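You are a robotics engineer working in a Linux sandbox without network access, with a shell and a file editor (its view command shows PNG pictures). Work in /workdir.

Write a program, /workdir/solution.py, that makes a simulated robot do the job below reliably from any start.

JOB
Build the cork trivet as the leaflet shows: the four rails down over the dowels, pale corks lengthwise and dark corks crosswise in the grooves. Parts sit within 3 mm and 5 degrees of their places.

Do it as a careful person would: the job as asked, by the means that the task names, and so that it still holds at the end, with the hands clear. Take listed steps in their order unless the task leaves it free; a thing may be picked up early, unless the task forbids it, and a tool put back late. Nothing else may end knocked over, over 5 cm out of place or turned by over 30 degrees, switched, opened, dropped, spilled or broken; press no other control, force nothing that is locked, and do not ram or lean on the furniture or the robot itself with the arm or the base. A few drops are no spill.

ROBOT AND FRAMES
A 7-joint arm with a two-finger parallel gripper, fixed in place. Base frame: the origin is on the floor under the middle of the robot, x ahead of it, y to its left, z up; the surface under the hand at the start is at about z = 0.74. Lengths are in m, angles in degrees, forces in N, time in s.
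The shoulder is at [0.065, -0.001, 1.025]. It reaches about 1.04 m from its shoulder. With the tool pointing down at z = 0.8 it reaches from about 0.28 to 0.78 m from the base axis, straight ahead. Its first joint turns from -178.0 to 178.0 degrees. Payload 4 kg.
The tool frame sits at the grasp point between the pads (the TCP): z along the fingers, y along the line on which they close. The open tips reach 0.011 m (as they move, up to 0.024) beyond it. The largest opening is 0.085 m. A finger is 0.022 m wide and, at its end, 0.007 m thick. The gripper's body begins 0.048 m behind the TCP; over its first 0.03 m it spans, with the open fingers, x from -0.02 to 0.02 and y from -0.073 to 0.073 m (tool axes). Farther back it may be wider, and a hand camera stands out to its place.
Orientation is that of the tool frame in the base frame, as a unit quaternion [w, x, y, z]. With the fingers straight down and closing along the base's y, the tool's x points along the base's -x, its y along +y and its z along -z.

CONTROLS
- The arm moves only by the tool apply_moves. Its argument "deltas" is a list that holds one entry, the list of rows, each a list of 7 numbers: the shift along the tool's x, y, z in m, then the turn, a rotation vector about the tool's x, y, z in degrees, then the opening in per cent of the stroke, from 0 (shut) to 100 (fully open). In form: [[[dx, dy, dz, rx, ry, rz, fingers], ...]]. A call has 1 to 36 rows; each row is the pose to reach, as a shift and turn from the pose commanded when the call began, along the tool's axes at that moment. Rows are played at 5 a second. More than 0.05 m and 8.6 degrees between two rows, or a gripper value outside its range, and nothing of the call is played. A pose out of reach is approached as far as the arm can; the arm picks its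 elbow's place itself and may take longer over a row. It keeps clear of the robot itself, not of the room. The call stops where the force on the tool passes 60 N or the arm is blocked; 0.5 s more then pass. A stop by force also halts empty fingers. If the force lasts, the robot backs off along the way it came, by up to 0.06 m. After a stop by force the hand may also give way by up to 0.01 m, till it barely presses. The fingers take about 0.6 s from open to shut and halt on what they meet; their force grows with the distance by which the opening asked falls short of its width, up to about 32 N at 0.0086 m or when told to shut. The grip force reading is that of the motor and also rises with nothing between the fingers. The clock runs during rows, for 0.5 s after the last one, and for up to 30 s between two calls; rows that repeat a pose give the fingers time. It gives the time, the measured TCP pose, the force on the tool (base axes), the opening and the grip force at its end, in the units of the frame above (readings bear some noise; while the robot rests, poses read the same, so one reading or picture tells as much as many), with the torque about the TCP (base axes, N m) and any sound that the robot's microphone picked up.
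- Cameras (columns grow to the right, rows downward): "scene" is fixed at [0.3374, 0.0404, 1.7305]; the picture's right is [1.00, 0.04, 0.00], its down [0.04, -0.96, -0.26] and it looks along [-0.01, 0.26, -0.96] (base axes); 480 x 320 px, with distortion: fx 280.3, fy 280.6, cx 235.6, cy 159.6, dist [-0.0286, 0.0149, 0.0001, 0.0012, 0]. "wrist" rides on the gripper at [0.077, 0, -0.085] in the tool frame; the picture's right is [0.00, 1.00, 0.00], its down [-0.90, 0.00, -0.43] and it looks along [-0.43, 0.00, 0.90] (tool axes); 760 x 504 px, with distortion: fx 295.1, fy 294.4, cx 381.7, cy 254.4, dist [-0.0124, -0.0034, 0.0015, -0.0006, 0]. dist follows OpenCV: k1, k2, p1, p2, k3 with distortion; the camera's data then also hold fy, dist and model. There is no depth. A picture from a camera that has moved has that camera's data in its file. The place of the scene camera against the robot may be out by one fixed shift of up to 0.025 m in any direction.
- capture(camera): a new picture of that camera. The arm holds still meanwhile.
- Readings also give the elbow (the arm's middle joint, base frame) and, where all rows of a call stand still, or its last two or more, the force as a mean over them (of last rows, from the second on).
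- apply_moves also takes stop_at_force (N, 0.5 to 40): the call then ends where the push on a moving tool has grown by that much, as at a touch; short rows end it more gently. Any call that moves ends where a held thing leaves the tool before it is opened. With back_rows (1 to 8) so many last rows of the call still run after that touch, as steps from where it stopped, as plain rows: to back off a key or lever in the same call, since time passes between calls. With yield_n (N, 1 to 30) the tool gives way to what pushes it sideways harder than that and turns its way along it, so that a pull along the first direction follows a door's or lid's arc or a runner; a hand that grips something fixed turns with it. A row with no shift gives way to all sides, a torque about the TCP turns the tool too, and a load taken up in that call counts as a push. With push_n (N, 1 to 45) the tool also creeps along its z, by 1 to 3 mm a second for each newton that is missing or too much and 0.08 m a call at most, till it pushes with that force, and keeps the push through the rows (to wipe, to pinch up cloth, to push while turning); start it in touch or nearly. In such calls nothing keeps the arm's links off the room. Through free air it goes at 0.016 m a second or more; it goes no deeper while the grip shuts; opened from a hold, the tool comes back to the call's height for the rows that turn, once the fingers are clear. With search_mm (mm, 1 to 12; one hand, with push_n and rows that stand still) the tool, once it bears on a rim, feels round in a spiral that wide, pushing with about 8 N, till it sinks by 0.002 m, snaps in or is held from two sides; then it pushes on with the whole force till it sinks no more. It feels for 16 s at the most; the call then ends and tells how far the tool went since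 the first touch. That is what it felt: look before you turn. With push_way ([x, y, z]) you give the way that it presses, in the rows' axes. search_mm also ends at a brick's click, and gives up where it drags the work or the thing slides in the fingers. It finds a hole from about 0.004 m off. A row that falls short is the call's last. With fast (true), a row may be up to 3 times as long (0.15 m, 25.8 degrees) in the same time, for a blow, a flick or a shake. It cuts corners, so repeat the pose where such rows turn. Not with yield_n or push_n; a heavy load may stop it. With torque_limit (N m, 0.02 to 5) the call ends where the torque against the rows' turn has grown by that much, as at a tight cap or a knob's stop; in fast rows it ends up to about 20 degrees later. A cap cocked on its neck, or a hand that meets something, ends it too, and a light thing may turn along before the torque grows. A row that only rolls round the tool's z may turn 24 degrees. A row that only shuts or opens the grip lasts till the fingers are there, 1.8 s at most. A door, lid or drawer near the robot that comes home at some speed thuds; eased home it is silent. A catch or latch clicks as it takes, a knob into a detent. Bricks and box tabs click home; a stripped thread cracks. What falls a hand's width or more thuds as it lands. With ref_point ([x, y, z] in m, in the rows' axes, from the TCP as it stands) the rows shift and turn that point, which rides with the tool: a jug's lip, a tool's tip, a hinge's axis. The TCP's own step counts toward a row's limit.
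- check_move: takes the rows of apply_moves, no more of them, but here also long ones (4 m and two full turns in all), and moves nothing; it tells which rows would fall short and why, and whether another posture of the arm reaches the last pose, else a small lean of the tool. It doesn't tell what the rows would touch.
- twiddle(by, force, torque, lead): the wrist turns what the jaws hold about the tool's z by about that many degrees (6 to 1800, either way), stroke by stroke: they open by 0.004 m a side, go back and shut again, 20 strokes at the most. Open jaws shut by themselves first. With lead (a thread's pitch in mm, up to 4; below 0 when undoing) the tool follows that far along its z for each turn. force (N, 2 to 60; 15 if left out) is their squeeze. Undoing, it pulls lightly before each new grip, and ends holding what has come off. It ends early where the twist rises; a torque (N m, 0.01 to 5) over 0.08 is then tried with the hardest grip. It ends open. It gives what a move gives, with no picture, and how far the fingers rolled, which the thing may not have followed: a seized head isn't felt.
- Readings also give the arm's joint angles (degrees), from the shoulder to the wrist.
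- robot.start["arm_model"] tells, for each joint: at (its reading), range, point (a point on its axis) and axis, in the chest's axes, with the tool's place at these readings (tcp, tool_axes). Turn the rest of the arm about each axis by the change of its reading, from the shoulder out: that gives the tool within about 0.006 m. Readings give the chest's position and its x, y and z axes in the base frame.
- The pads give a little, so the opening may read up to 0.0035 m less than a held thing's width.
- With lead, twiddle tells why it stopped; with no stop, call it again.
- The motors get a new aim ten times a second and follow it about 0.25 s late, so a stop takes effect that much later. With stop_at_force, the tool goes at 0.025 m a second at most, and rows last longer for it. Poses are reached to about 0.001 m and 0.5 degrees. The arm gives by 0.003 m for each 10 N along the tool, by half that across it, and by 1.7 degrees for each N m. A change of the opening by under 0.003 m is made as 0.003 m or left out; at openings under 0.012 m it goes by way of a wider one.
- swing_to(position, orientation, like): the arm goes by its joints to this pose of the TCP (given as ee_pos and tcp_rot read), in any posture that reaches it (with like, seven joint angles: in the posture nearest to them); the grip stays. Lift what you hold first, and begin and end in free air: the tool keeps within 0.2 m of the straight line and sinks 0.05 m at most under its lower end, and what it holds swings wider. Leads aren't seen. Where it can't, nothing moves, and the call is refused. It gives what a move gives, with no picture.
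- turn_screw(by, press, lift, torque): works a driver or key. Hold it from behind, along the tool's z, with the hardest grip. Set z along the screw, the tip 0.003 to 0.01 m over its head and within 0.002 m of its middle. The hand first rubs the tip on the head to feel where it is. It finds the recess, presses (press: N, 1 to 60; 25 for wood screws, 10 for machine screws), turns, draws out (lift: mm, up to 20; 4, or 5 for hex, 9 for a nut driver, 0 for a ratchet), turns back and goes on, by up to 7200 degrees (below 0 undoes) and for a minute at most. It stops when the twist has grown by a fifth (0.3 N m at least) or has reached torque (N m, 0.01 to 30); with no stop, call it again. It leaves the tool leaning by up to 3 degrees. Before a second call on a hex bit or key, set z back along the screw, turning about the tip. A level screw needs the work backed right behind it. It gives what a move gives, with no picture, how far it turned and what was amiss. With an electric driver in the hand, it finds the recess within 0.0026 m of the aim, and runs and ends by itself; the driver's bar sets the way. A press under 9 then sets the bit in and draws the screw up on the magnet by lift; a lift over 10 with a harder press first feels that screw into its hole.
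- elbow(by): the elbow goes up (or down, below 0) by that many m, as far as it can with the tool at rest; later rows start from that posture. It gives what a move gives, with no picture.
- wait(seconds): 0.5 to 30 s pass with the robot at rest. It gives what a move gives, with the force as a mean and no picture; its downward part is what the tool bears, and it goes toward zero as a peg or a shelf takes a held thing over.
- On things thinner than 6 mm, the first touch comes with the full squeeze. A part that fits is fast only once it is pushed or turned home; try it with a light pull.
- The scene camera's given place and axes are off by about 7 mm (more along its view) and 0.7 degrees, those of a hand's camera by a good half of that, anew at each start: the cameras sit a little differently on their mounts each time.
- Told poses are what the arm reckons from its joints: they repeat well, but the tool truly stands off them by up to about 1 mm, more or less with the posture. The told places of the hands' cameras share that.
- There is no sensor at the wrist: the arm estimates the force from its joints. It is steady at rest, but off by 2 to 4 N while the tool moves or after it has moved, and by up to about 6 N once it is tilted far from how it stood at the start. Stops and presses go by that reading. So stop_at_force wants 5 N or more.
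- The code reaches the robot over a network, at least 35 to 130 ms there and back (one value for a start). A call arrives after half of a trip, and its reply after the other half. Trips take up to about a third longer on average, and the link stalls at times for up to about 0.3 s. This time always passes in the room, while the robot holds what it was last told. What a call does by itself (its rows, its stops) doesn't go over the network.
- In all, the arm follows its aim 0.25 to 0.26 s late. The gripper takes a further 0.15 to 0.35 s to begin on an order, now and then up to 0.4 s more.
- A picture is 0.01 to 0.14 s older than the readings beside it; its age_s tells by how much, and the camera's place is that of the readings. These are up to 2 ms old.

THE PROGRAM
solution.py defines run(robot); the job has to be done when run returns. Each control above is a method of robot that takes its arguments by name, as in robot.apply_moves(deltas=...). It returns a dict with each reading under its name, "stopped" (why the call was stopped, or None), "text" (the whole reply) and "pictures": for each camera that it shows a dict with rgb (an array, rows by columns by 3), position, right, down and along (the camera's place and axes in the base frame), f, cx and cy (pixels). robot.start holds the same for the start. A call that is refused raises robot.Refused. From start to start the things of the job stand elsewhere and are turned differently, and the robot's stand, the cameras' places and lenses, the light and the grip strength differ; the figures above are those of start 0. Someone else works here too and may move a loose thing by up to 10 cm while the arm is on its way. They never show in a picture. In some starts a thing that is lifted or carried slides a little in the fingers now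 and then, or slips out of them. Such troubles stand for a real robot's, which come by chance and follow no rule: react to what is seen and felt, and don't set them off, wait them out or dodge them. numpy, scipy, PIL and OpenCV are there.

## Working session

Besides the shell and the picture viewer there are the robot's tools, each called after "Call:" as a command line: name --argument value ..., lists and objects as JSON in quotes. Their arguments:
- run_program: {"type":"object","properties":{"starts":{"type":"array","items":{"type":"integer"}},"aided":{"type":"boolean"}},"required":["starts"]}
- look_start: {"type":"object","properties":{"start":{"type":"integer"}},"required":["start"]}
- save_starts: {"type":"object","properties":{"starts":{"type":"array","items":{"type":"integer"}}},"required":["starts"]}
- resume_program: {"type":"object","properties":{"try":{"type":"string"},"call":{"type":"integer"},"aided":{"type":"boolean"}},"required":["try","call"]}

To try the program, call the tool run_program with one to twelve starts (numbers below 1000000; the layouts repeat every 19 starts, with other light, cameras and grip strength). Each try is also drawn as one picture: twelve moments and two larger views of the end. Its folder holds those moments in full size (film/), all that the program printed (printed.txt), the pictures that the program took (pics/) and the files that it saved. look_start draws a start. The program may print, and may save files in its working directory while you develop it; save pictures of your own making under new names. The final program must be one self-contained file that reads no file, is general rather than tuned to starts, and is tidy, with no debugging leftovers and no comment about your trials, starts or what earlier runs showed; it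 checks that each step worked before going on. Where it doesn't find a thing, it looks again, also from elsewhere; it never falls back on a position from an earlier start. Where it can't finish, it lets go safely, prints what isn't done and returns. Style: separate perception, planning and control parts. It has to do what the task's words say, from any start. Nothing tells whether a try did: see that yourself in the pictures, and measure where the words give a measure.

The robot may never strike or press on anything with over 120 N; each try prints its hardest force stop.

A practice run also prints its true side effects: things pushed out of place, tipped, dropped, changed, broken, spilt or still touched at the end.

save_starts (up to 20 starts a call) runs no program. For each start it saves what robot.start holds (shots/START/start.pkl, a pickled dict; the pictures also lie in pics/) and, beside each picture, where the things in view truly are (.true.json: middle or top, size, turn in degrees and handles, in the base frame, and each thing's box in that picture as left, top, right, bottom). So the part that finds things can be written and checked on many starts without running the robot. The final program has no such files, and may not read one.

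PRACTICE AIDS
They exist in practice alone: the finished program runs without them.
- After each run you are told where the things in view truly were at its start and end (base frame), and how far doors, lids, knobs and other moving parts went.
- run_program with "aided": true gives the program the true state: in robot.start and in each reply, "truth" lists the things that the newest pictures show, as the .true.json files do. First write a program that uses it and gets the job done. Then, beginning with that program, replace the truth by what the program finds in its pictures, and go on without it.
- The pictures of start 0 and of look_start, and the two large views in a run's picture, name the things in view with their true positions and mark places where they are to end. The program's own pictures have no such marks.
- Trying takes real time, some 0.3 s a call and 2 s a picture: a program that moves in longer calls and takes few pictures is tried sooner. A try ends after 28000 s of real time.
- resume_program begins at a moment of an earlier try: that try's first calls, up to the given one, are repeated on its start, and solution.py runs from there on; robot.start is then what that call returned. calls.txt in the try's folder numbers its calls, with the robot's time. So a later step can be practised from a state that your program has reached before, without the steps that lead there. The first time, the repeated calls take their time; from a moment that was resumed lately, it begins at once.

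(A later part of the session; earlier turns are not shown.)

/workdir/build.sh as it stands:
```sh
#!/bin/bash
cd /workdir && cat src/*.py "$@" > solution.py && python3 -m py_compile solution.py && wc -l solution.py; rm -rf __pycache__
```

```bash
cd /workdir && sed -n 280,293p src/25_detection.py; sed -n 1,45p src/30_planning.py; cat dev/exp_drop.py; cat dev/check.py; ./build.sh dev/hooks.py
```

```text
        fits += [fit_part([view], shape, expected.nudged((shift, 0, 0, 0, pitch, 0)),
                          [0.01, 0.0007, 0.003, 0.3, 4, 0.4], 0.007)
                 for shift in (0, -0.012, 0.012) for pitch in (0, -8, 8, -16, 16)]
    fit = max(fits, key=merit)
    return fit.pose if fit.support > 0.55 else None


def on_dowels(pose, seat):
    """Whether a rail that went down has the dowels in both its holes; a short one may have tilted off one instead."""
    shape = seat.shape
    under = (shape.tab_side - 1) * RAIL_SIDE / 4
    holes = seat.pose.into(pose.out([(end * shape.hole_x, 0, under) for end in (-1, 1)]))
    beside = np.hypot(np.abs(holes[:, 0]) - shape.hole_x, holes[:, 1])
    return beside.max() < 0.002 and (shape is LONG_RAIL or holes[:, 2].max() < RAIL_SIDE / 2 - 0.002)


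# ======================================================================================
# Planning
# ======================================================================================

UPPER_ARM, FOREARM, WRIST_TO_TCP = 0.4208, 0.3143, 0.3095
WRIST_RANGE = (0.255, 0.718)     # of its distance from the shoulder
FINGERS_DOWN = np.diag([-1.0, 1.0, -1.0])
HOVER = 0.08                     # how far over its grasp a part is looked at
RELEASE = 0.007                  # how far the fingers open beyond a part's width to let it go
ROLL_OVER = 52.0                 # a rail that is let go at this roll, its edge on the table, falls onto its next face


@dataclass
class Scene:
    """What is known of the table."""
    table: np.ndarray = None
    leaflet: Thing = None
    board: Pose = None
    seated: list = field(default_factory=list)
    loose: list = field(default_factory=list)
    grid: TopView = None
    room: np.ndarray = None     # for each cell of the grid, how far the bare table reaches round it

    def placed(self, seat):
        return Thing(seat.shape, self.board @ seat.pose)

    def open_seats(self, shape):
        return [seat for seat in SEATS if seat.shape is shape and seat not in self.seated]

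    def next_shape(self):
        return next((shape for shape in PARTS if self.open_seats(shape)), None)

    def missing(self, shape):
        """How many parts of a shape are neither seated nor known to lie loose."""
        return len(self.open_seats(shape)) - sum(part.shape is shape for part in self.loose)

    def on_board(self, part):
        above = self.board.into(part.skin)
        return bool((np.abs(above[:, :2]) < np.array(PLATE_HALF) - 0.002).all(1).any())

    def tall(self):
        return [self.leaflet] if self.leaflet else []



def exp(job):
    rng=np.random.default_rng(int(job.arm.robot.start['pictures']['wrist']['rgb'].sum())+SALT)
    orig=Job.assemble; tried=set()
    def assemble(self):
        arm,scene=self.arm,self.scene; k=len(scene.seated)
        if k not in tried and rng.random()<(P_RAIL if k<4 else P_CORK):
            tried.add(k)
            for _ in range(50):
                over=rng.random()<P_BOARD
                p=scene.board.out((rng.uniform(-.12,.12),rng.uniform(-.09,.09),0)) if over else arm.pose.p+np.r_[rng.normal(0,.02,2),0]
                tilt=rng.normal(0,5 if arm.grasp.shape in RAILS else 12),rng.normal(0,15)
                hand=hand_pose((*p[:2],0),bearing(-arm.pose.R[:,0])+rng.uniform(-1,1)*(90 if over else 15),*tilt)
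                skin=np.concatenate([hand_skin(arm.grasp.width),arm.grasp.hold.out(arm.grasp.shape.skin)])
                hand=hand.shifted(UP*(CARRY_LEVEL-hand.out(skin)[:,2].min()))
                if strain(hand)<3 and scene.leaflet_gap(hand.out(skin))>.02: break
            arm.travel(hand,scene); name=arm.grasp.shape.name
            arm.release(MAX_OPENING)
            raise Trouble(f'PROVOKED at {k} call {arm.robot.n}: {name} '+('over board %s'%(scene.board.into(p)[:2]*1e3).round() if over else 'at pick'))
        tried.add(k)
        return orig(self)
    Job.assemble=assemble
    job.run()
SALT,P_RAIL,P_CORK,P_BOARD=1,.7,.3,.8
"""worst deviation of each part from its seat, from the last logged truth (1 mm / 1 deg resolution)"""
exec(open('/workdir/dev/off.py').read())
for d in sys.argv[1:]:
    log=pickle.load(open(d+'/log.pkl','rb')); T=[l[2]['truth'] for l in log if isinstance(l[2],dict) and l[2].get('truth')][-1]
    b=[t for t in T if t['name']=='trivet board'][0]; best=None
    for h in(0,180):
        B=Pose.flat((*b['centre'][:2],TABLE_Z),b['yaw']+h); out=[]
        for t in T:
            sh=NAMES.get(t['name'])
            if sh in PARTS:
                s=min((s for s in SEATS if s.shape is sh),key=lambda s:np.linalg.norm(B.out(s.pose.p)-t['centre']))
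                out.append((np.linalg.norm(B.out(s.pose.p)-t['centre'])*1e3,abs(wrap(t['yaw']+90*(sh in CORKS)-B.yaw-s.pose.yaw,180)),SEATS.index(s)))
        if best is None or max(out)<max(best): best=out
    tr=open(d+'/trace.txt').read()
    print(os.path.basename(d),'parts',len({o[2] for o in best}),'worst %.1f mm %.0f deg'%(max(best)[0],max(o[1] for o in best)),'wiggles',tr.count(' wiggle '),'inserts',tr.count('> insert'),'doubts',tr.count('NOT SEATED'),'side',tr.count('> side_view'))
1832 solution.py
```

Call:
run_program --starts '[160,165,171]' --aided true

```text
start 160: the program ran to its end; ended at 638 s after 360 calls; force stops 0; side effects: none; picture: runs/032_start160/film.png
truly, at the start (base frame, m): trivet board middle [0.425, 0.433, 0.752], turned -132.0 degrees; pale trivet cork middle [0.138, 0.685, 0.756], turned 22.0 degrees; pale trivet cork middle [0.19, 0.709, 0.756], turned 25.0 degrees; pale trivet cork middle [0.242, 0.733, 0.756], turned 28.0 degrees; pale trivet cork middle [0.173, 0.608, 0.756], turned 22.0 degrees; pale trivet cork middle [0.225, 0.632, 0.756], turned 25.0 degrees; pale trivet cork middle [0.277, 0.655, 0.756], turned 28.0 degrees; dark trivet cork middle [0.534, 0.151, 0.756], turned 110.0 degrees; dark trivet cork middle [0.557, 0.099, 0.756], turned 113.0 degrees; dark trivet cork middle [0.579, 0.046, 0.756], turned 116.0 degrees; dark trivet cork middle [0.612, 0.185, 0.756], turned 110.0 degrees; dark trivet cork middle [0.635, 0.132, 0.756], turned 113.0 degrees; dark trivet cork middle [0.657, 0.08, 0.756], turned 116.0 degrees; long frame rail middle [0.078, 0.518, 0.748], turned 118.0 degrees; long frame rail middle [0.359, 0.228, 0.748], turned -20.0 degrees; short frame rail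 middle [0.331, 0.549, 0.748], turned -124.0 degrees
truly, at the end (base frame, m): trivet board middle [0.425, 0.434, 0.752], turned -132.0 degrees; pale trivet cork middle [0.431, 0.503, 0.76], turned 138.0 degrees; pale trivet cork middle [0.357, 0.421, 0.76], turned -42.0 degrees; pale trivet cork middle [0.377, 0.402, 0.76], turned -42.0 degrees; pale trivet cork middle [0.451, 0.485, 0.76], turned 138.0 degrees; pale trivet cork middle [0.456, 0.406, 0.76], turned -42.0 degrees; pale trivet cork middle [0.435, 0.424, 0.76], turned 138.0 degrees; dark trivet cork middle [0.415, 0.462, 0.76], turned -132.0 degrees; dark trivet cork middle [0.493, 0.466, 0.76], turned -132.0 degrees; dark trivet cork middle [0.419, 0.384, 0.76], turned -132.0 degrees; dark trivet cork middle [0.396, 0.441, 0.76], turned -132.0 degrees; dark trivet cork middle [0.475, 0.445, 0.76], turned -132.0 degrees; dark trivet cork middle [0.4, 0.362, 0.76], turned 48.0 degrees; long frame rail middle [0.474, 0.39, 0.756], turned 48.0 degrees; long frame rail middle [0.376, 0.477, 0.756], turned 48.0 degrees; short frame rail middle [0.363, 0.364, 0.756], turned -42.0 degrees
Trouble: the short rail is not seen square in the fingers.
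The trivet is built.

start 165: the program ran to its end; ended at 689 s after 392 calls; force stops 0; side effects: none; picture: runs/032_start165/film.png
truly, at the start (base frame, m): trivet board middle [0.496, -0.037, 0.752], turned -94.0 degrees; pale trivet cork middle [0.454, 0.385, 0.756], turned -20.0 degrees; pale trivet cork middle [0.508, 0.368, 0.756], turned -17.0 degrees; pale trivet cork middle [0.563, 0.351, 0.756], turned -14.0 degrees; pale trivet cork middle [0.429, 0.304, 0.756], turned -20.0 degrees; pale trivet cork middle [0.483, 0.287, 0.756], turned -17.0 degrees; pale trivet cork middle [0.537, 0.269, 0.756], turned -14.0 degrees; dark trivet cork middle [0.555, -0.271, 0.756], turned 72.0 degrees; dark trivet cork middle [0.541, -0.327, 0.756], turned 75.0 degrees; dark trivet cork middle [0.526, -0.382, 0.756], turned 78.0 degrees; dark trivet cork middle [0.637, -0.293, 0.756], turned 72.0 degrees; dark trivet cork middle [0.623, -0.348, 0.756], turned 75.0 degrees; dark trivet cork middle [0.609, -0.403, 0.756], turned 78.0 degrees; long frame rail middle [0.297, 0.157, 0.748], turned -94.0 degrees; long frame rail middle [0.338, -0.102, 0.748], turned -78.0 degrees; short frame rail middle [0.549, 0.139, 0.748], turned 155.0 degrees
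truly, at the end (base frame, m): trivet board middle [0.479, 0.019, 0.752], turned -94.0 degrees; pale trivet cork middle [0.468, 0.076, 0.76], turned -4.0 degrees; pale trivet cork middle [0.441, 0.077, 0.76], turned -4.0 degrees; pale trivet cork middle [0.492, 0.018, 0.76], turned -4.0 degrees; pale trivet cork middle [0.52, 0.016, 0.76], turned -4.0 degrees; pale trivet cork middle [0.461, -0.035, 0.76], turned -4.0 degrees; pale trivet cork middle [0.434, -0.033, 0.76], turned -4.0 degrees; dark trivet cork middle [0.512, 0.086, 0.76], turned -94.0 degrees; dark trivet cork middle [0.51, 0.058, 0.76], turned -94.0 degrees; dark trivet cork middle [0.502, -0.052, 0.76], turned 86.0 degrees; dark trivet cork middle [0.452, 0.034, 0.76], turned 86.0 degrees; dark trivet cork middle [0.45, 0.007, 0.76], turned -94.0 degrees; dark trivet cork middle [0.505, -0.024, 0.76], turned -94.0 degrees; long frame rail middle [0.413, 0.023, 0.756], turned -94.0 degrees; long frame rail middle [0.544, 0.015, 0.756], turned 86.0 degrees; short frame rail middle [0.473, -0.075, 0.756], turned 176.0 degrees
Trouble: the views of the board do not agree.
Trouble: the dark cork is not felt in its seat.
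The trivet is built.

start 171: the program ran to its end; ended at 500 s after 308 calls; force stops 0; side effects: none; picture: runs/032_start171/film.png
truly, at the start (base frame, m): trivet board middle [0.346, 0.417, 0.752], turned -45.0 degrees; pale trivet cork middle [-0.012, 0.553, 0.756], turned 60.0 degrees; pale trivet cork middle [0.014, 0.604, 0.756], turned 63.0 degrees; pale trivet cork middle [0.039, 0.655, 0.756], turned 66.0 degrees; pale trivet cork middle [0.064, 0.515, 0.756], turned 60.0 degrees; pale trivet cork middle [0.09, 0.565, 0.756], turned 63.0 degrees; pale trivet cork middle [0.115, 0.616, 0.756], turned 66.0 degrees; dark trivet cork middle [0.419, 0.136, 0.756], turned 148.0 degrees; dark trivet cork middle [0.469, 0.109, 0.756], turned 151.0 degrees; dark trivet cork middle [0.519, 0.081, 0.756], turned 154.0 degrees; dark trivet cork middle [0.461, 0.211, 0.756], turned 148.0 degrees; dark trivet cork middle [0.511, 0.183, 0.756], turned 151.0 degrees; dark trivet cork middle [0.56, 0.155, 0.756], turned 154.0 degrees; long frame rail middle [0.231, 0.279, 0.748], turned -33.0 degrees; long frame rail middle [0.256, 0.355, 0.748], turned -42.0 degrees; short frame rail middle [0.307, 0.585, 0.748], turned 62.0 degrees
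truly, at the end (base frame, m): trivet board middle [0.346, 0.417, 0.752], turned -45.0 degrees; pale trivet cork middle [0.356, 0.426, 0.76], turned 45.0 degrees; pale trivet cork middle [0.297, 0.446, 0.76], turned 45.0 degrees; pale trivet cork middle [0.277, 0.426, 0.76], turned 45.0 degrees; pale trivet cork middle [0.375, 0.446, 0.76], turned 45.0 degrees; pale trivet cork middle [0.376, 0.368, 0.76], turned 46.0 degrees; pale trivet cork middle [0.356, 0.348, 0.76], turned 45.0 degrees; dark trivet cork middle [0.317, 0.407, 0.76], turned -45.0 degrees; dark trivet cork middle [0.337, 0.388, 0.76], turned -45.0 degrees; dark trivet cork middle [0.415, 0.388, 0.76], turned -45.0 degrees; dark trivet cork middle [0.317, 0.486, 0.76], turned -45.0 degrees; dark trivet cork middle [0.336, 0.466, 0.76], turned -45.0 degrees; dark trivet cork middle [0.394, 0.407, 0.76], turned -45.0 degrees; long frame rail middle [0.299, 0.37, 0.756], turned -45.0 degrees; long frame rail middle [0.392, 0.464, 0.756], turned -45.0 degrees; short frame rail middle [0.412, 0.351, 0.756], turned 45.0 degrees
The trivet is built.
```

```bash
cd /workdir && python3 dev/check.py runs/032_start*; grep -n '!!' runs/032_start165/trace.txt runs/032_start160/trace.txt; cat dev/tr.sh
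```

```text
032_start160 parts 15 worst 2.1 mm 0 deg wiggles 1 inserts 18 doubts 0 side 0
032_start165 parts 15 worst 1.3 mm 0 deg wiggles 0 inserts 17 doubts 0 side 3
032_start171 parts 15 worst 1.0 mm 1 deg wiggles 1 inserts 16 doubts 0 side 0
runs/032_start165/trace.txt:54:  34    !! calibrate the views of the board do not agree
runs/032_start165/trace.txt:55:  34   !! take_stock the views of the board do not agree
runs/032_start165/trace.txt:717: 319   !! assemble the dark cork is not felt in its seat
runs/032_start160/trace.txt:269: 117    !! insert the short rail is not seen square in the fingers
runs/032_start160/trace.txt:270: 117   !! assemble the short rail is not seen square in the fingers
#!/bin/bash
# tr.sh run from to : compact trace of calls from..to
awk -v a=$2 -v b=$3 '$1 ~ /^[0-9]+$/ {on=($1>=a && $1<=b)} on' /workdir/runs/$1/trace.txt | grep -vE "^ +[0-9]+ +capture|^          [a-z]" | sed -E "s/ +/ /g; s/None \['mean force.*//; s/None \['out of reach.*/OOR/; s/stopped in row ([0-9]+): the force.*/TOUCH\1/; s/\([0-9.]+s\)//; s/np\.(float64|True_|False_)/\1/g; s/apply_moves/mv/; s/, /,/g" | cut -c1-170
```

View /workdir/runs/032_start165/film.png

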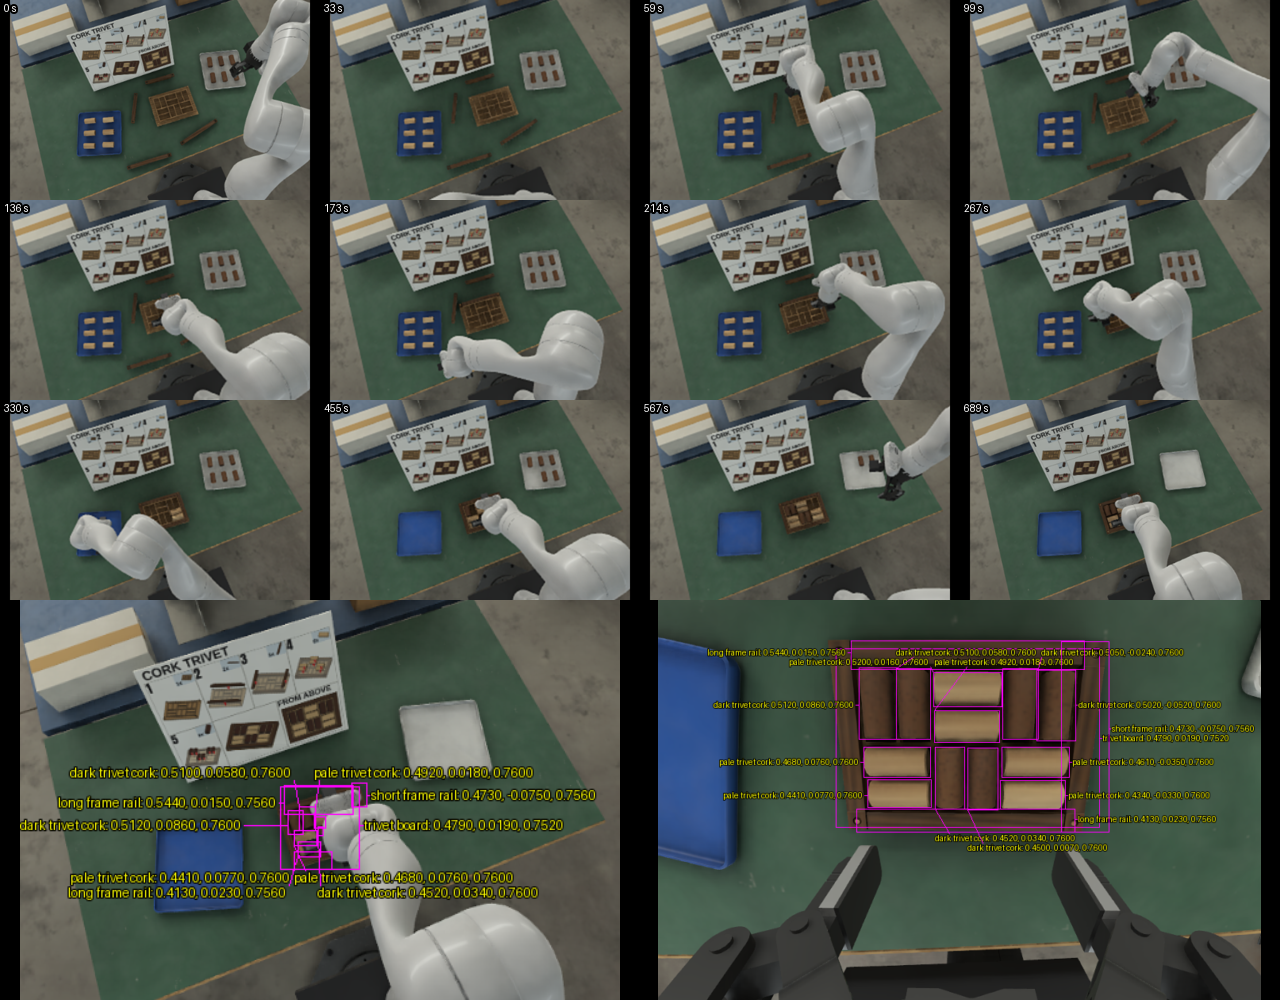

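```bash
cd /workdir && dev/tr.sh 032_start165 305 350; echo ------; dev/tr.sh 032_start160 100 122
```

```text
 305 mv 3 t=528 [0.5273,-0.3818,0.808] j [-32,53,16,69,-15,60,-53] g 0.0639 F [-2.0,1.4,0.9]
 306 mv 8 t=530 [0.5265,-0.3824,0.779] j [-32,55,16,70,-15,57,-52] g 0.0639 F [-2.6,0.2,1.5]
 306 feel left 0.0003 
 307 mv 1 t=532 [0.5265,-0.3824,0.779] j [-32,55,16,70,-15,57,-52] g 0.0488 F [-2.0,-0.1,1.2] 
 308 mv 3 t=534 [0.5266,-0.3827,0.8088] j [-32,53,16,69,-15,60,-52] g 0.0488 F [-2.3,0.2,-0.2]
 308 > assemble
 308 > insert
 309 mv 24 t=539 [0.5137,-0.1055,0.8215] j [-30,40,-26,100,23,46,54] g 0.0488 F [-1.0,-0.1,0.2]
 310 mv 9 t=541 [0.4502,0.0074,0.8113] j [-21,36,-31,115,29,38,58] g 0.0488 F [-2.5,1.0,0.8]
 311 fit_part dark cork 1.00/0.00 [0.0,-1.44,-1.4,-0.0,-0.03,-0.08] 
 311 fit_held ('dark cork',[0.0,-1.44,-1.4,-0.0,-0.03,-0.08]) 
 311 fit_board 0.80/0.75 [0.05,0.16,-1.01,0.05,0.0,-0.16] 
 312 mv 5 t=543 [0.4513,0.0078,0.7938] j [-19,37,-28,116,32,34,55] g 0.0488 F [-3.1,0.4,6.0]
 312 feel left 0.0025 
 313 mv 1 t=545 [0.4513,0.0079,0.7939] j [-19,37,-28,116,32,34,55] g 0.0556 F [-1.0,1.3,0.4] 
 314 mv 3 t=546 [0.4512,0.0075,0.8173] j [-21,35,-31,114,29,39,57] g 0.0556 F [-0.3,1.3,-0.1]
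 314 > press_home
 315 mv 1 t=548 [0.4517,0.0084,0.8169] j [-21,35,-31,114,29,39,57] g 0.0 F [0.0,0.2,-0.3] 
 316 mv 7 t=549 [0.4514,0.0066,0.8025] j [-20,37,-30,115,30,36,57] g 0.0 F [-0.6,1.1,1.2] TOUCH6
 316 feel left 0.0138 
 317 mv 2 t=550 [0.4508,0.0065,0.8145] j [-21,35,-31,115,29,38,58] g 0.0 F [0.1,0.2,0.6]
 318 mv 8 t=552 [0.4508,0.0073,0.8023] j [-20,37,-30,115,30,36,56] g 0.0 F [-3.1,-2.4,3.1] TOUCH7
 318 feel left 0.0196 
 319 mv 2 t=553 [0.4505,0.007,0.8133] j [-21,35,-31,115,29,37,58] g 0.0 F [-1.3,0.1,1.3]
 319 !! assemble the dark cork is not felt in its seat
 320 mv 1 t=554 [0.4503,0.0074,0.8208] j [-22,34,-32,114,28,38,58] g 0.0 F [-0.7,1.0,0.6]
 320 > take_stock
 320 > sweep
 321 mv 18 t=559 [0.0702,0.4054,1.1011] j [37,29,-72,79,16,89,81] g 0.0852 F [-1.1,0.0,0.6]
 323 mv 7 t=561 [0.2709,0.3458,1.1006] j [9,27,-67,79,13,88,84] g 0.0852 F [-3.4,-1.0,0.4]
 325 mv 7 t=563 [0.4148,0.1946,1.1017] j [-19,25,-62,79,10,88,87] g 0.0852 F [-1.7,-1.4,2.3]
 327 mv 7 t=565 [0.464,-0.0096,1.1023] j [-46,22,-55,80,6,87,90] g 0.0852 F [0.2,-0.4,-0.5]
 329 mv 7 t=567 [0.405,-0.2098,1.1008] j [-70,19,-44,80,2,87,95] g 0.0852 F [-0.9,1.4,0.6]
 331 mv 7 t=570 [0.2544,-0.3553,1.1008] j [-93,17,-33,80,-2,87,99] g 0.0852 F [-1.9,0.2,-0.1]
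 333 mv 7 t=572 [0.05,-0.4041,1.1005] j [-116,16,-21,80,-6,88,103] g 0.0852 F [0.9,0.4,-1.6]
 334 > find_furniture
 334 > plan_of
 334 find_leaflet leaflet [0.7,0.088,0.74] -90 up[0.0,-0.34,0.94] 
 334 > plan_of
 334 > plan_of
 334 find_parts 
 334 > plan_of
 334 > inspect
 334 > view_board
 335 mv 19 t=580 [0.4221,0.0228,0.8596] j [-15,20,-25,128,26,25,-34] g 0.0852 F [-0.5,-1.2,0.7]
 336 fit_board 0.92/0.95 [0.99,-0.69,-0.37,0.09,0.03,-0.22] 
 336 > side_view
 337 mv 10 t=582 [0.4782,0.0166,0.8923] j [-19,36,-42,98,32,66,22] g 0.0852 F [-2.9,-0.4,0.5]
 338 find_strays dark cork | dark cork [0.4506,0.0065,0.7636] -4 up[0.28,-0.0,0.96] 
 339 elbow t=588 [0.4782,0.0164,0.8928] j [5,29,-3,99,10,59,42] g 0.0852 F [-2.9,1.8,-0.7] OOR
 339 > fetch
 339 choose_part dark cork [0.4506,0.0065,0.7636] -4 up[0.28,-0.0,0.96] 
 339 > settle
 339 plan_grasp None 
 340 mv 10 t=592 [0.3922,0.0061,0.8656] j [7,14,6,134,-4,21,2] g 0.0852 F [-0.4,1.3,-0.8]
 340 > sight_part
 341 fit_level 0.98/0.77 dark cork [0.4503,0.0068,0.7643] -5 up[0.0,0.0,1.0] 
 341 > side_view
 342 mv 10 t=595 [0.4419,-0.008,0.8787] j [2,26,-5,108,12,52,46] g 0.0852 F [-1.8,1.0,1.9]
 343 fit_level 0.64/0.50 dark cork [0.4507,0.0066,0.7626] -5 up[0.0,0.0,1.0] 
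 343 fit_propped 1.00/0.78 dark cork [0.4509,0.0067,0.765] -4 up[0.22,0.0,0.97] 
 343 > settle
 343 > pick
 343 plan_grasp ([0.4446,0.0072,0.7927],'lean',[-1.0,-13.0,0.0],'tw 83',0.064,True,0.0) 
 344 mv 6 t=598 [0.4374,0.0078,0.8221] j [-5,25,-9,130,25,14,59] g 0.0644 F [-0.3,-0.2,-0.7]
 345 mv 8 t=600 [0.4449,0.0074,0.7928] j [-2,30,-5,130,27,8,57] g 0.0644 F [-2.2,-0.3,0.7]
 345 feel left 0.0000 
 346 mv 1 t=602 [0.4448,0.0074,0.7929] j [-2,30,-4,130,27,8,57] g 0.0488 F [-2.2,-0.2,0.8] 
 347 mv 3 t=603 [0.4451,0.0068,0.8228] j [-6,26,-11,128,25,15,59] g 0.0488 F [-1.9,1.1,-0.7]
 347 > assemble
 347 > insert
 348 mv 23 t=608 [0.4836,-0.0263,0.8316] j [16,31,28,114,-25,36,-49] g 0.0488 F [0.9,0.1,1.6]
 349 mv 6 t=610 [0.5019,-0.0517,0.8161] j [15,38,32,106,-28,44,-61] g 0.0488 F [-0.9,-0.2,-1.1]
 350 fit_part dark cork 0.81/0.62 [-0.1,-0.59,-0.63,-0.0,0.02,0.02] 
 350 fit_held ('dark cork',[-0.1,-0.59,-0.63,-0.0,0.02,0.02]) 
 350 fit_board 0.88/0.96 [-0.25,-0.36,-0.5,0.05,0.04,0.24] 
------
 100 mv 22 t=166 [0.5802,0.3716,0.8563] j [43,56,26,54,-26,76,-46] g 0.0343 F [-0.8,0.5,1.4]
 101 mv 6 t=168 [0.6565,0.3493,0.8517] j [38,66,32,34,-29,85,-75] g 0.0343 F [-1.0,-0.7,1.6]
 101 > sight_part
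 102 fit_level 0.98/0.93 short rail [0.6607,0.3452,0.7482] 126 up[-0.0,-0.0,1.0] 
 102 > settle
 102 > pick
 102 plan_grasp ([0.6573,0.3497,0.7731],'lean',[0.0,-0.0,0.0],'tw -84',0.034,True_,float64(0.0)) 
 103 mv 3 t=170 [0.6577,0.3508,0.8038] j [39,68,31,38,-29,79,-73] g 0.0343 F [-0.5,0.0,1.6]
 104 mv 8 t=172 [0.6575,0.3496,0.7729] j [39,70,32,40,-31,76,-73] g 0.0343 F [-0.9,-1.1,2.6]
 104 feel left -0.0002 
 105 mv 1 t=173 [0.6575,0.3495,0.7731] j [39,70,32,40,-31,76,-73] g 0.0161 F [-0.8,-1.1,2.5] 
 106 fit_part short rail 0.90/1.00 [0.38,0.79,0.04,-0.08,0.22,-0.06] 
 106 fit_held ('short rail',[0.38,0.79,0.04,-0.08,0.22,-0.06]) 
 107 mv 3 t=174 [0.6571,0.349,0.8027] j [39,68,32,38,-30,79,-73] g 0.0161 F [-0.3,-0.1,0.7]
 107 > assemble
 107 > insert
 108 mv 32 t=181 [0.4713,0.3657,0.8209] j [37,46,-8,82,7,53,60] g 0.0161 F [-1.8,-0.8,0.6]
 109 mv 16 t=185 [0.5054,0.5155,0.8091] j [44,65,-16,42,15,74,83] g 0.0161 F [-0.7,0.2,1.8]
 110 fit_part short rail 0.97/0.93 [1.56,-0.44,0.3,-0.07,0.24,0.1] 
 110 fit_held ('short rail',[1.56,-0.44,0.3,-0.07,0.24,0.1]) 
 110 fit_board 1.00/0.97 [-0.36,-0.24,0.97,-0.08,0.01,-0.04] 
 111 mv 2 t=186 [0.4914,0.5001,0.8072] j [44,62,-16,50,15,69,82] g 0.0161 F [-0.6,1.2,1.6]
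 112 mv 6 t=188 [0.4896,0.5009,0.7885] j [44,63,-16,51,15,67,82] g 0.0161 F [-1.7,-3.4,8.1]
 112 feel left 0.0048 
 113 mv 25 t=193 [0.491,0.5012,0.7848] j [44,64,-16,51,15,67,81] g 0.0161 F [-2.6,-1.9,11.4]
 113 wiggle left 0.0011 
 114 fit_part short rail 0.94/0.96 [-0.49,-0.03,0.39,-0.09,3.45,-0.03] 
 114 fit_held ('short rail',[-0.49,-0.03,0.39,-0.09,3.45,-0.03]) 
 114 fit_board 0.98/0.90 [-0.3,-0.23,1.03,-0.05,-0.0,0.07] 
 114 on_dowels (False_,[-0.18,0.59,4.52,-0.01,3.62,-0.12]) 
 115 mv 3 t=195 [0.4904,0.5008,0.8041] j [44,62,-16,50,15,70,82] g 0.0161 F [-1.1,-0.5,0.5]
 115 > insert
 116 mv 6 t=197 [0.5036,0.518,0.8071] j [47,65,-14,42,17,74,81] g 0.0161 F [-0.7,0.0,1.7]
 117 fit_part short rail 0.97/0.96 [-0.05,0.33,0.48,-0.09,0.38,0.03] 
 117 fit_held ('short rail',[-0.05,0.33,0.48,-0.09,0.38,0.03]) 
 117 !! insert the short rail is not seen square in the fingers
 117 !! assemble the short rail is not seen square in the fingers
 118 mv 2 t=198 [0.5042,0.5182,0.8208] j [47,65,-14,41,17,76,81] g 0.0161 F [-0.6,-0.8,0.0]
 118 > set_down
 118 plan_rest ([0.3381,0.5378,0.7721],'lean',[-3.0,3.0,0.0],'tw -14') 
 119 mv 18 t=202 [0.3377,0.5367,0.8024] j [63,56,2,62,-3,66,-12] g 0.0161 F [-0.8,-0.9,1.2]
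 120 mv 8 t=204 [0.3384,0.5386,0.7727] j [63,58,2,63,-3,62,-12] g 0.0161 F [-0.8,0.1,3.5]
 120 feel left 0.0006 
 121 mv 1 t=206 [0.3384,0.5383,0.7719] j [63,59,2,62,-3,63,-12] g 0.0227 F [-1.0,-0.5,1.2] 
 122 mv 4 t=207 [0.3395,0.5397,0.802] j [63,57,2,61,-3,67,-13] g 0.0227 F [-1.4,-0.3,0.8]
 122 > take_stock
 122 > sweep
```

```bash
cd /workdir && sed -i 's/^SALT,P_RAIL,P_CORK,P_BOARD=.*/SALT,P_RAIL,P_CORK,P_BOARD=5,.4,.35,.6/' dev/exp_drop.py && ./build.sh dev/hooks.py dev/exp_drop.py
```

```text
1857 solution.py
```

Call:
run_program --starts '[173,177,182]' --aided true

```text
start 173: the program ran to its end; ended at 840 s after 457 calls; force stops 0; side effects: none; picture: runs/033_start173/film.png
truly, at the start (base frame, m): trivet board middle [0.424, -0.135, 0.752], turned -81.0 degrees; pale trivet cork middle [0.373, 0.208, 0.756], turned 7.0 degrees; pale trivet cork middle [0.429, 0.218, 0.756], turned 10.0 degrees; pale trivet cork middle [0.486, 0.228, 0.756], turned 13.0 degrees; pale trivet cork middle [0.388, 0.125, 0.756], turned 7.0 degrees; pale trivet cork middle [0.444, 0.134, 0.756], turned 10.0 degrees; pale trivet cork middle [0.5, 0.144, 0.756], turned 13.0 degrees; dark trivet cork middle [0.373, -0.445, 0.756], turned 97.0 degrees; dark trivet cork middle [0.382, -0.501, 0.756], turned 100.0 degrees; dark trivet cork middle [0.392, -0.557, 0.756], turned 103.0 degrees; dark trivet cork middle [0.456, -0.431, 0.756], turned 97.0 degrees; dark trivet cork middle [0.466, -0.487, 0.756], turned 100.0 degrees; dark trivet cork middle [0.476, -0.543, 0.756], turned 103.0 degrees; long frame rail middle [0.278, -0.245, 0.748], turned 76.0 degrees; long frame rail middle [0.244, 0.038, 0.748], turned 103.0 degrees; short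 frame rail middle [0.462, 0.002, 0.748], turned -1.0 degrees
truly, at the end (base frame, m): trivet board middle [0.422, -0.136, 0.752], turned -81.0 degrees; pale trivet cork middle [0.463, -0.129, 0.76], turned 9.0 degrees; pale trivet cork middle [0.435, -0.133, 0.76], turned 10.0 degrees; pale trivet cork middle [0.399, -0.084, 0.76], turned 9.0 degrees; pale trivet cork middle [0.39, -0.197, 0.76], turned 9.0 degrees; pale trivet cork middle [0.371, -0.088, 0.76], turned 9.0 degrees; pale trivet cork middle [0.417, -0.193, 0.76], turned 9.0 degrees; dark trivet cork middle [0.443, -0.09, 0.76], turned 99.0 degrees; dark trivet cork middle [0.398, -0.154, 0.76], turned 99.0 degrees; dark trivet cork middle [0.457, -0.173, 0.76], turned 99.0 degrees; dark trivet cork middle [0.439, -0.063, 0.76], turned 99.0 degrees; dark trivet cork middle [0.393, -0.126, 0.76], turned -81.0 degrees; dark trivet cork middle [0.461, -0.2, 0.76], turned -81.0 degrees; long frame rail middle [0.487, -0.125, 0.756], turned 99.0 degrees; long frame rail middle [0.357, -0.147, 0.756], turned 99.0 degrees; short frame rail middle [0.437, -0.228, 0.756], turned 9.0 degrees
Trouble: PROVOKED at 1 call 75: long rail at pick.
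Trouble: PROVOKED at 5 call 175: pale cork over board [33. 12.].
Trouble: PROVOKED at 7 call 236: pale cork at pick.
Trouble: PROVOKED at 14 call 382: dark cork at pick.
Trouble: PROVOKED at 15 call 423: dark cork over board [-77.  71.].
The trivet is built.

start 177: the program ran to its end; ended at 962 s after 540 calls; force stops 0; side effects: none; picture: runs/033_start177/film.png
truly, at the start (base frame, m): trivet board middle [0.486, 0.044, 0.752], turned -98.0 degrees; pale trivet cork middle [0.475, 0.44, 0.756], turned -10.0 degrees; pale trivet cork middle [0.532, 0.433, 0.756], turned -7.0 degrees; pale trivet cork middle [0.589, 0.426, 0.756], turned -4.0 degrees; pale trivet cork middle [0.465, 0.356, 0.756], turned -10.0 degrees; pale trivet cork middle [0.522, 0.349, 0.756], turned -7.0 degrees; pale trivet cork middle [0.578, 0.342, 0.756], turned -4.0 degrees; dark trivet cork middle [0.437, -0.223, 0.756], turned 92.0 degrees; dark trivet cork middle [0.442, -0.28, 0.756], turned 95.0 degrees; dark trivet cork middle [0.446, -0.337, 0.756], turned 98.0 degrees; dark trivet cork middle [0.522, -0.216, 0.756], turned 92.0 degrees; dark trivet cork middle [0.526, -0.273, 0.756], turned 95.0 degrees; dark trivet cork middle [0.531, -0.33, 0.756], turned 98.0 degrees; long frame rail middle [0.301, -0.009, 0.748], turned 89.0 degrees; long frame rail middle [0.34, 0.072, 0.748], turned -92.0 degrees; short frame rail middle [0.457, 0.219, 0.748], turned -21.0 degrees
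truly, at the end (base frame, m): trivet board middle [0.482, 0.044, 0.752], turned -98.0 degrees; pale trivet cork middle [0.524, 0.038, 0.76], turned -8.0 degrees; pale trivet cork middle [0.477, 0.1, 0.76], turned -8.0 degrees; pale trivet cork middle [0.449, 0.105, 0.76], turned 172.0 degrees; pale trivet cork middle [0.461, -0.009, 0.76], turned -8.0 degrees; pale trivet cork middle [0.433, -0.005, 0.76], turned 172.0 degrees; pale trivet cork middle [0.496, 0.042, 0.76], turned -8.0 degrees; dark trivet cork middle [0.516, 0.081, 0.76], turned -98.0 degrees; dark trivet cork middle [0.453, 0.034, 0.76], turned 82.0 degrees; dark trivet cork middle [0.499, -0.029, 0.76], turned -99.0 degrees; dark trivet cork middle [0.52, 0.109, 0.76], turned -98.0 degrees; dark trivet cork middle [0.457, 0.062, 0.76], turned -98.0 degrees; dark trivet cork middle [0.504, -0.001, 0.76], turned -98.0 degrees; long frame rail middle [0.417, 0.054, 0.756], turned 82.0 degrees; long frame rail middle [0.548, 0.035, 0.756], turned -98.0 degrees; short frame rail middle [0.469, -0.048, 0.756], turned -8.0 degrees
Trouble: the fingers did not close on the long rail as planned.
Trouble: PROVOKED at 1 call 92: long rail over board [-74.  67.].
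Trouble: PROVOKED at 3 call 167: short rail at pick.
Trouble: PROVOKED at 6 call 255: pale cork over board [-89.  40.].
Trouble: PROVOKED at 8 call 316: pale cork over board [ 42. -46.].
Trouble: PROVOKED at 9 call 369: pale cork over board [-92. -80.].
Trouble: PROVOKED at 11 call 441: dark cork at pick.
The trivet is built.

start 182: the program ran to its end; ended at 1943 s after 1004 calls; force stops 0; side effects: none; picture: runs/033_start182/film.png
truly, at the start (base frame, m): trivet board middle [0.494, 0.388, 0.752], turned -48.0 degrees; pale trivet cork middle [0.202, 0.567, 0.756], turned 34.0 degrees; pale trivet cork middle [0.247, 0.601, 0.756], turned 37.0 degrees; pale trivet cork middle [0.293, 0.636, 0.756], turned 40.0 degrees; pale trivet cork middle [0.254, 0.499, 0.756], turned 34.0 degrees; pale trivet cork middle [0.299, 0.534, 0.756], turned 37.0 degrees; pale trivet cork middle [0.344, 0.568, 0.756], turned 40.0 degrees; dark trivet cork middle [0.682, 0.214, 0.756], turned 124.0 degrees; dark trivet cork middle [0.716, 0.169, 0.756], turned 127.0 degrees; dark trivet cork middle [0.751, 0.123, 0.756], turned 130.0 degrees; dark trivet cork middle [0.749, 0.266, 0.756], turned 124.0 degrees; dark trivet cork middle [0.784, 0.22, 0.756], turned 127.0 degrees; dark trivet cork middle [0.819, 0.175, 0.756], turned 130.0 degrees; long frame rail middle [0.486, 0.172, 0.748], turned -53.0 degrees; long frame rail middle [0.435, 0.293, 0.748], turned -45.0 degrees; short frame rail middle [0.513, 0.568, 0.748], turned 120.0 degrees
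truly, at the end (base frame, m): trivet board middle [0.495, 0.39, 0.752], turned -48.0 degrees; pale trivet cork middle [0.447, 0.421, 0.76], turned 43.0 degrees; pale trivet cork middle [0.427, 0.403, 0.76], turned 42.0 degrees; pale trivet cork middle [0.505, 0.401, 0.76], turned 42.0 degrees; pale trivet cork middle [0.522, 0.34, 0.76], turned 42.0 degrees; pale trivet cork middle [0.526, 0.418, 0.76], turned 42.0 degrees; pale trivet cork middle [0.501, 0.321, 0.76], turned 42.0 degrees; dark trivet cork middle [0.489, 0.44, 0.76], turned -48.0 degrees; dark trivet cork middle [0.545, 0.379, 0.76], turned 132.0 degrees; dark trivet cork middle [0.466, 0.382, 0.76], turned 133.0 degrees; dark trivet cork middle [0.47, 0.461, 0.76], turned -48.0 degrees; dark trivet cork middle [0.564, 0.358, 0.765], turned -30.0 degrees; dark trivet cork middle [0.485, 0.362, 0.76], turned 132.0 degrees; long frame rail middle [0.447, 0.346, 0.756], turned -48.0 degrees; long frame rail middle [0.544, 0.434, 0.756], turned -48.0 degrees; short frame rail middle [0.432, 0.46, 0.756], turned -138.0 degrees
Trouble: PROVOKED at 2 call 96: short rail over board [-57.  64.].
Trouble: PROVOKED at 4 call 184: pale cork at pick.
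Trouble: PROVOKED at 6 call 240: pale cork over board [-73. -53.].
Trouble: PROVOKED at 7 call 287: pale cork at pick.
Trouble: PROVOKED at 8 call 327: pale cork over board [-75. -57.].
Trouble: PROVOKED at 12 call 433: dark cork over board [-53. -50.].
Trouble: PROVOKED at 13 call 476: dark cork over board [ 46. -49.].
Trouble: the dark cork is not felt in its seat.
Trouble: there is no way to take the dark cork.
Trouble: there is no way to take the dark cork.
Trouble: there is no way to take the dark cork.
Trouble: no dark cork is in sight.
Trouble: there is no way to take the dark cork.
Trouble: there is no way to take the dark cork.
Trouble: there is no way to take the dark cork.
Trouble: there is no way to take the dark cork.
Trouble: there is no way to take the dark cork.
Trouble: there is no way to take the dark cork.
Trouble: there is no way to take the dark cork.
Trouble: there is no way to take the dark cork.
Trouble: no dark cork is in sight.
Trouble: there is no way to take the dark cork.
Trouble: there is no way to take the dark cork.
Trouble: there is no way to take the dark cork.
Trouble: there is no way to take the dark cork.
Trouble: there is no way to take the dark cork.
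Not done: 1 x dark cork.
```

```bash
cd /workdir && grep -n '!!' runs/033_start182/trace.txt | head -8; cat dev/off.py
```

```text
1165: 515   !! assemble the dark cork is not felt in its seat
1227: 545    !! pick there is no way to take the dark cork
1228: 545   !! fetch there is no way to take the dark cork
1282: 570    !! pick there is no way to take the dark cork
1283: 570   !! fetch there is no way to take the dark cork
1334: 592    !! pick there is no way to take the dark cork
1335: 592   !! fetch there is no way to take the dark cork
1449: 645   !! fetch no dark cork is in sight
"""offline helpers"""
import sys,glob,json,pickle,os
exec(''.join(open(f).read() for f in sorted(glob.glob('/workdir/src/*.py'))))
np.set_printoptions(linewidth=200,suppress=True,precision=3)
def mm(step): return np.round(np.r_[np.array(step[:3])*1e3,step[3:]],2).tolist()
class Run:
    def __init__(s,d,mount=None):
        s.d=d if d.startswith('/') else '/workdir/runs/'+d; s.log=pickle.load(open(s.d+'/log.pkl','rb')); s.mount=mount or Pose(); s.gains=None
        s.caps=[i for i,l in enumerate(s.log) if l[0]=='capture']
        fs=sorted(glob.glob(s.d+'/pics/*.json'),key=lambda f:int(os.path.basename(f).split('_')[0]))
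        fs=[f[:-5] for f in fs if not os.path.basename(f).startswith('000') and 'true' not in f]
        s.files=dict(zip(s.caps[::-1],fs[::-1])); s.files[0]=s.d+'/pics/000_wrist'
    def pic(s,n):
        p=json.load(open(s.files[n]+'.json'))
        for k in('position','right','down','along','dist'): p[k]=np.array(p[k])
        p['rgb']=cv2.imread(s.files[n]+'.png')[:,:,::-1].copy(); return p
    def reading(s,n):
        while not(isinstance(s.log[n][2],dict) and 'ee_pos' in s.log[n][2]): n-=1
        return s.log[n][2]
    def view(s,n):
        r=s.reading(n); w,x,y,z=r['tcp_rot']
        v=View(s.pic(n),Pose(r['ee_pos'],Rotation.from_quat([x,y,z,w]).as_matrix()),r['grip_width'],s.mount,s.gains)
        if s.gains is None: s.gains=v.gains
        return v
def draw(view,fits=(),crop=None,k=1,mask=False,gamma=0.75,things=()):
    im=np.clip((np.clip(view.picture['rgb']*view.gains,0,255)/255.)**gamma*255,0,255).astype(np.uint8)[:,:,::-1].copy()
    if mask: im[view.clear<.5]=(im[view.clear<.5]*.6+np.array([80,0,0])).astype(np.uint8)
    x0,y0=0,0
    if crop: x0,y0,w,h=crop; im=im[y0:y0+h,x0:x0+w]
    im=cv2.resize(im,None,fx=k,fy=k,interpolation=cv2.INTER_CUBIC)
    def dot(q,c,r=1): cv2.circle(im,(int(((q[0]-x0+.5)*k-.5)*16),int(((q[1]-y0+.5)*k-.5)*16)),int(16*r),c,-1,cv2.LINE_AA,4)
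    for f in fits:
        for m in f.matches:
            if not len(m.points) or m.view is not view: continue
            r=m.misses(f.pose)
            for q,p,e in zip(view.project(f.pose.out(m.points)),m.pixels,r):
                dot(q,(0,255,255) if abs(e)<1 else (255,0,255))
                if abs(e)>=1: dot(p,(0,0,255))
    for t in things:
        e=t.shape.outline(t.pose.into(view.camera.p))
        for q in view.project(t.pose.out(e.points)):
            if abs(q).max()<2000: dot(q,(255,255,0))
    return im
def sheet(ims,cols,name='/workdir/v/a.png'):
    h=max(i.shape[0] for i in ims); w=max(i.shape[1] for i in ims)
    ims=[np.pad(i,((0,h-i.shape[0]),(0,w-i.shape[1]),(0,0))) for i in ims]
    while len(ims)%cols: ims.append(ims[0]*0)
    cv2.imwrite(name,np.vstack([np.hstack(ims[i:i+cols]) for i in range(0,len(ims),cols)]))
NAMES={'long frame rail':LONG_RAIL,'short frame rail':SHORT_RAIL,'pale trivet cork':PALE_CORK,'dark trivet cork':DARK_CORK,'trivet board':BOARD}
def truths(R,calls):
    out=[]
    for n in calls:
        for t in R.log[n][2].get('truth',[]):
            if t['name'] in NAMES and not any(o.shape is NAMES[t['name']] and np.linalg.norm(o.pose.p-t['centre'])<.003 for o in out):
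                out.append(Thing(NAMES[t['name']],Pose.flat(t['centre'],t['yaw']+(90 if 'cork' in t['name'] else 0))))
    return out
def versus(p,T):
    c=[t for t in T if t.shape is p.shape]
    if not c: return None
    t=min(c,key=lambda t:np.linalg.norm(t.pose.p-p.pose.p))
    return np.round(np.r_[(p.pose.p-t.pose.p)*1e3,wrap(p.pose.yaw-t.pose.yaw,180)],1).tolist()
def P(x): return None if x is None else Pose(*x)
BYNAME={s.name:s for s in PARTS}
class Try(Run):
    """a traced job run: views carry the mount and gains of their moment"""
    def __init__(s,d):
        super().__init__(d); s.states=pickle.load(open(s.d+'/states.pkl','rb')); last=s.states[max(s.states)]
        s.mount=P(last['mount']); s.gains=last['gains']
    def scene(s,n):
        t=s.states[n]
        return Scene(t['table'],t['leaflet'] and Thing(LEAFLET,P(t['leaflet'])),P(t['board']),[SEATS[i] for i in t['seated']],[Thing(BYNAME[a],P(b)) for a,b in t['loose']])
    def held(s,n):
        h=s.states[n]['held']; return h and Thing(BYNAME[h[0]],s.view(n).tool@P(h[1]))
    def where(s,*names): return [n for n,t in s.states.items() if tuple(t['stack'][-len(names):])==names]
def around(view,point,w,h):
    c=view.project(np.asarray(point)); return (int(np.clip(c[0]-w/2,0,view.width-w)),int(np.clip(c[1]-h/2,0,view.height-h)),w,h)
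```

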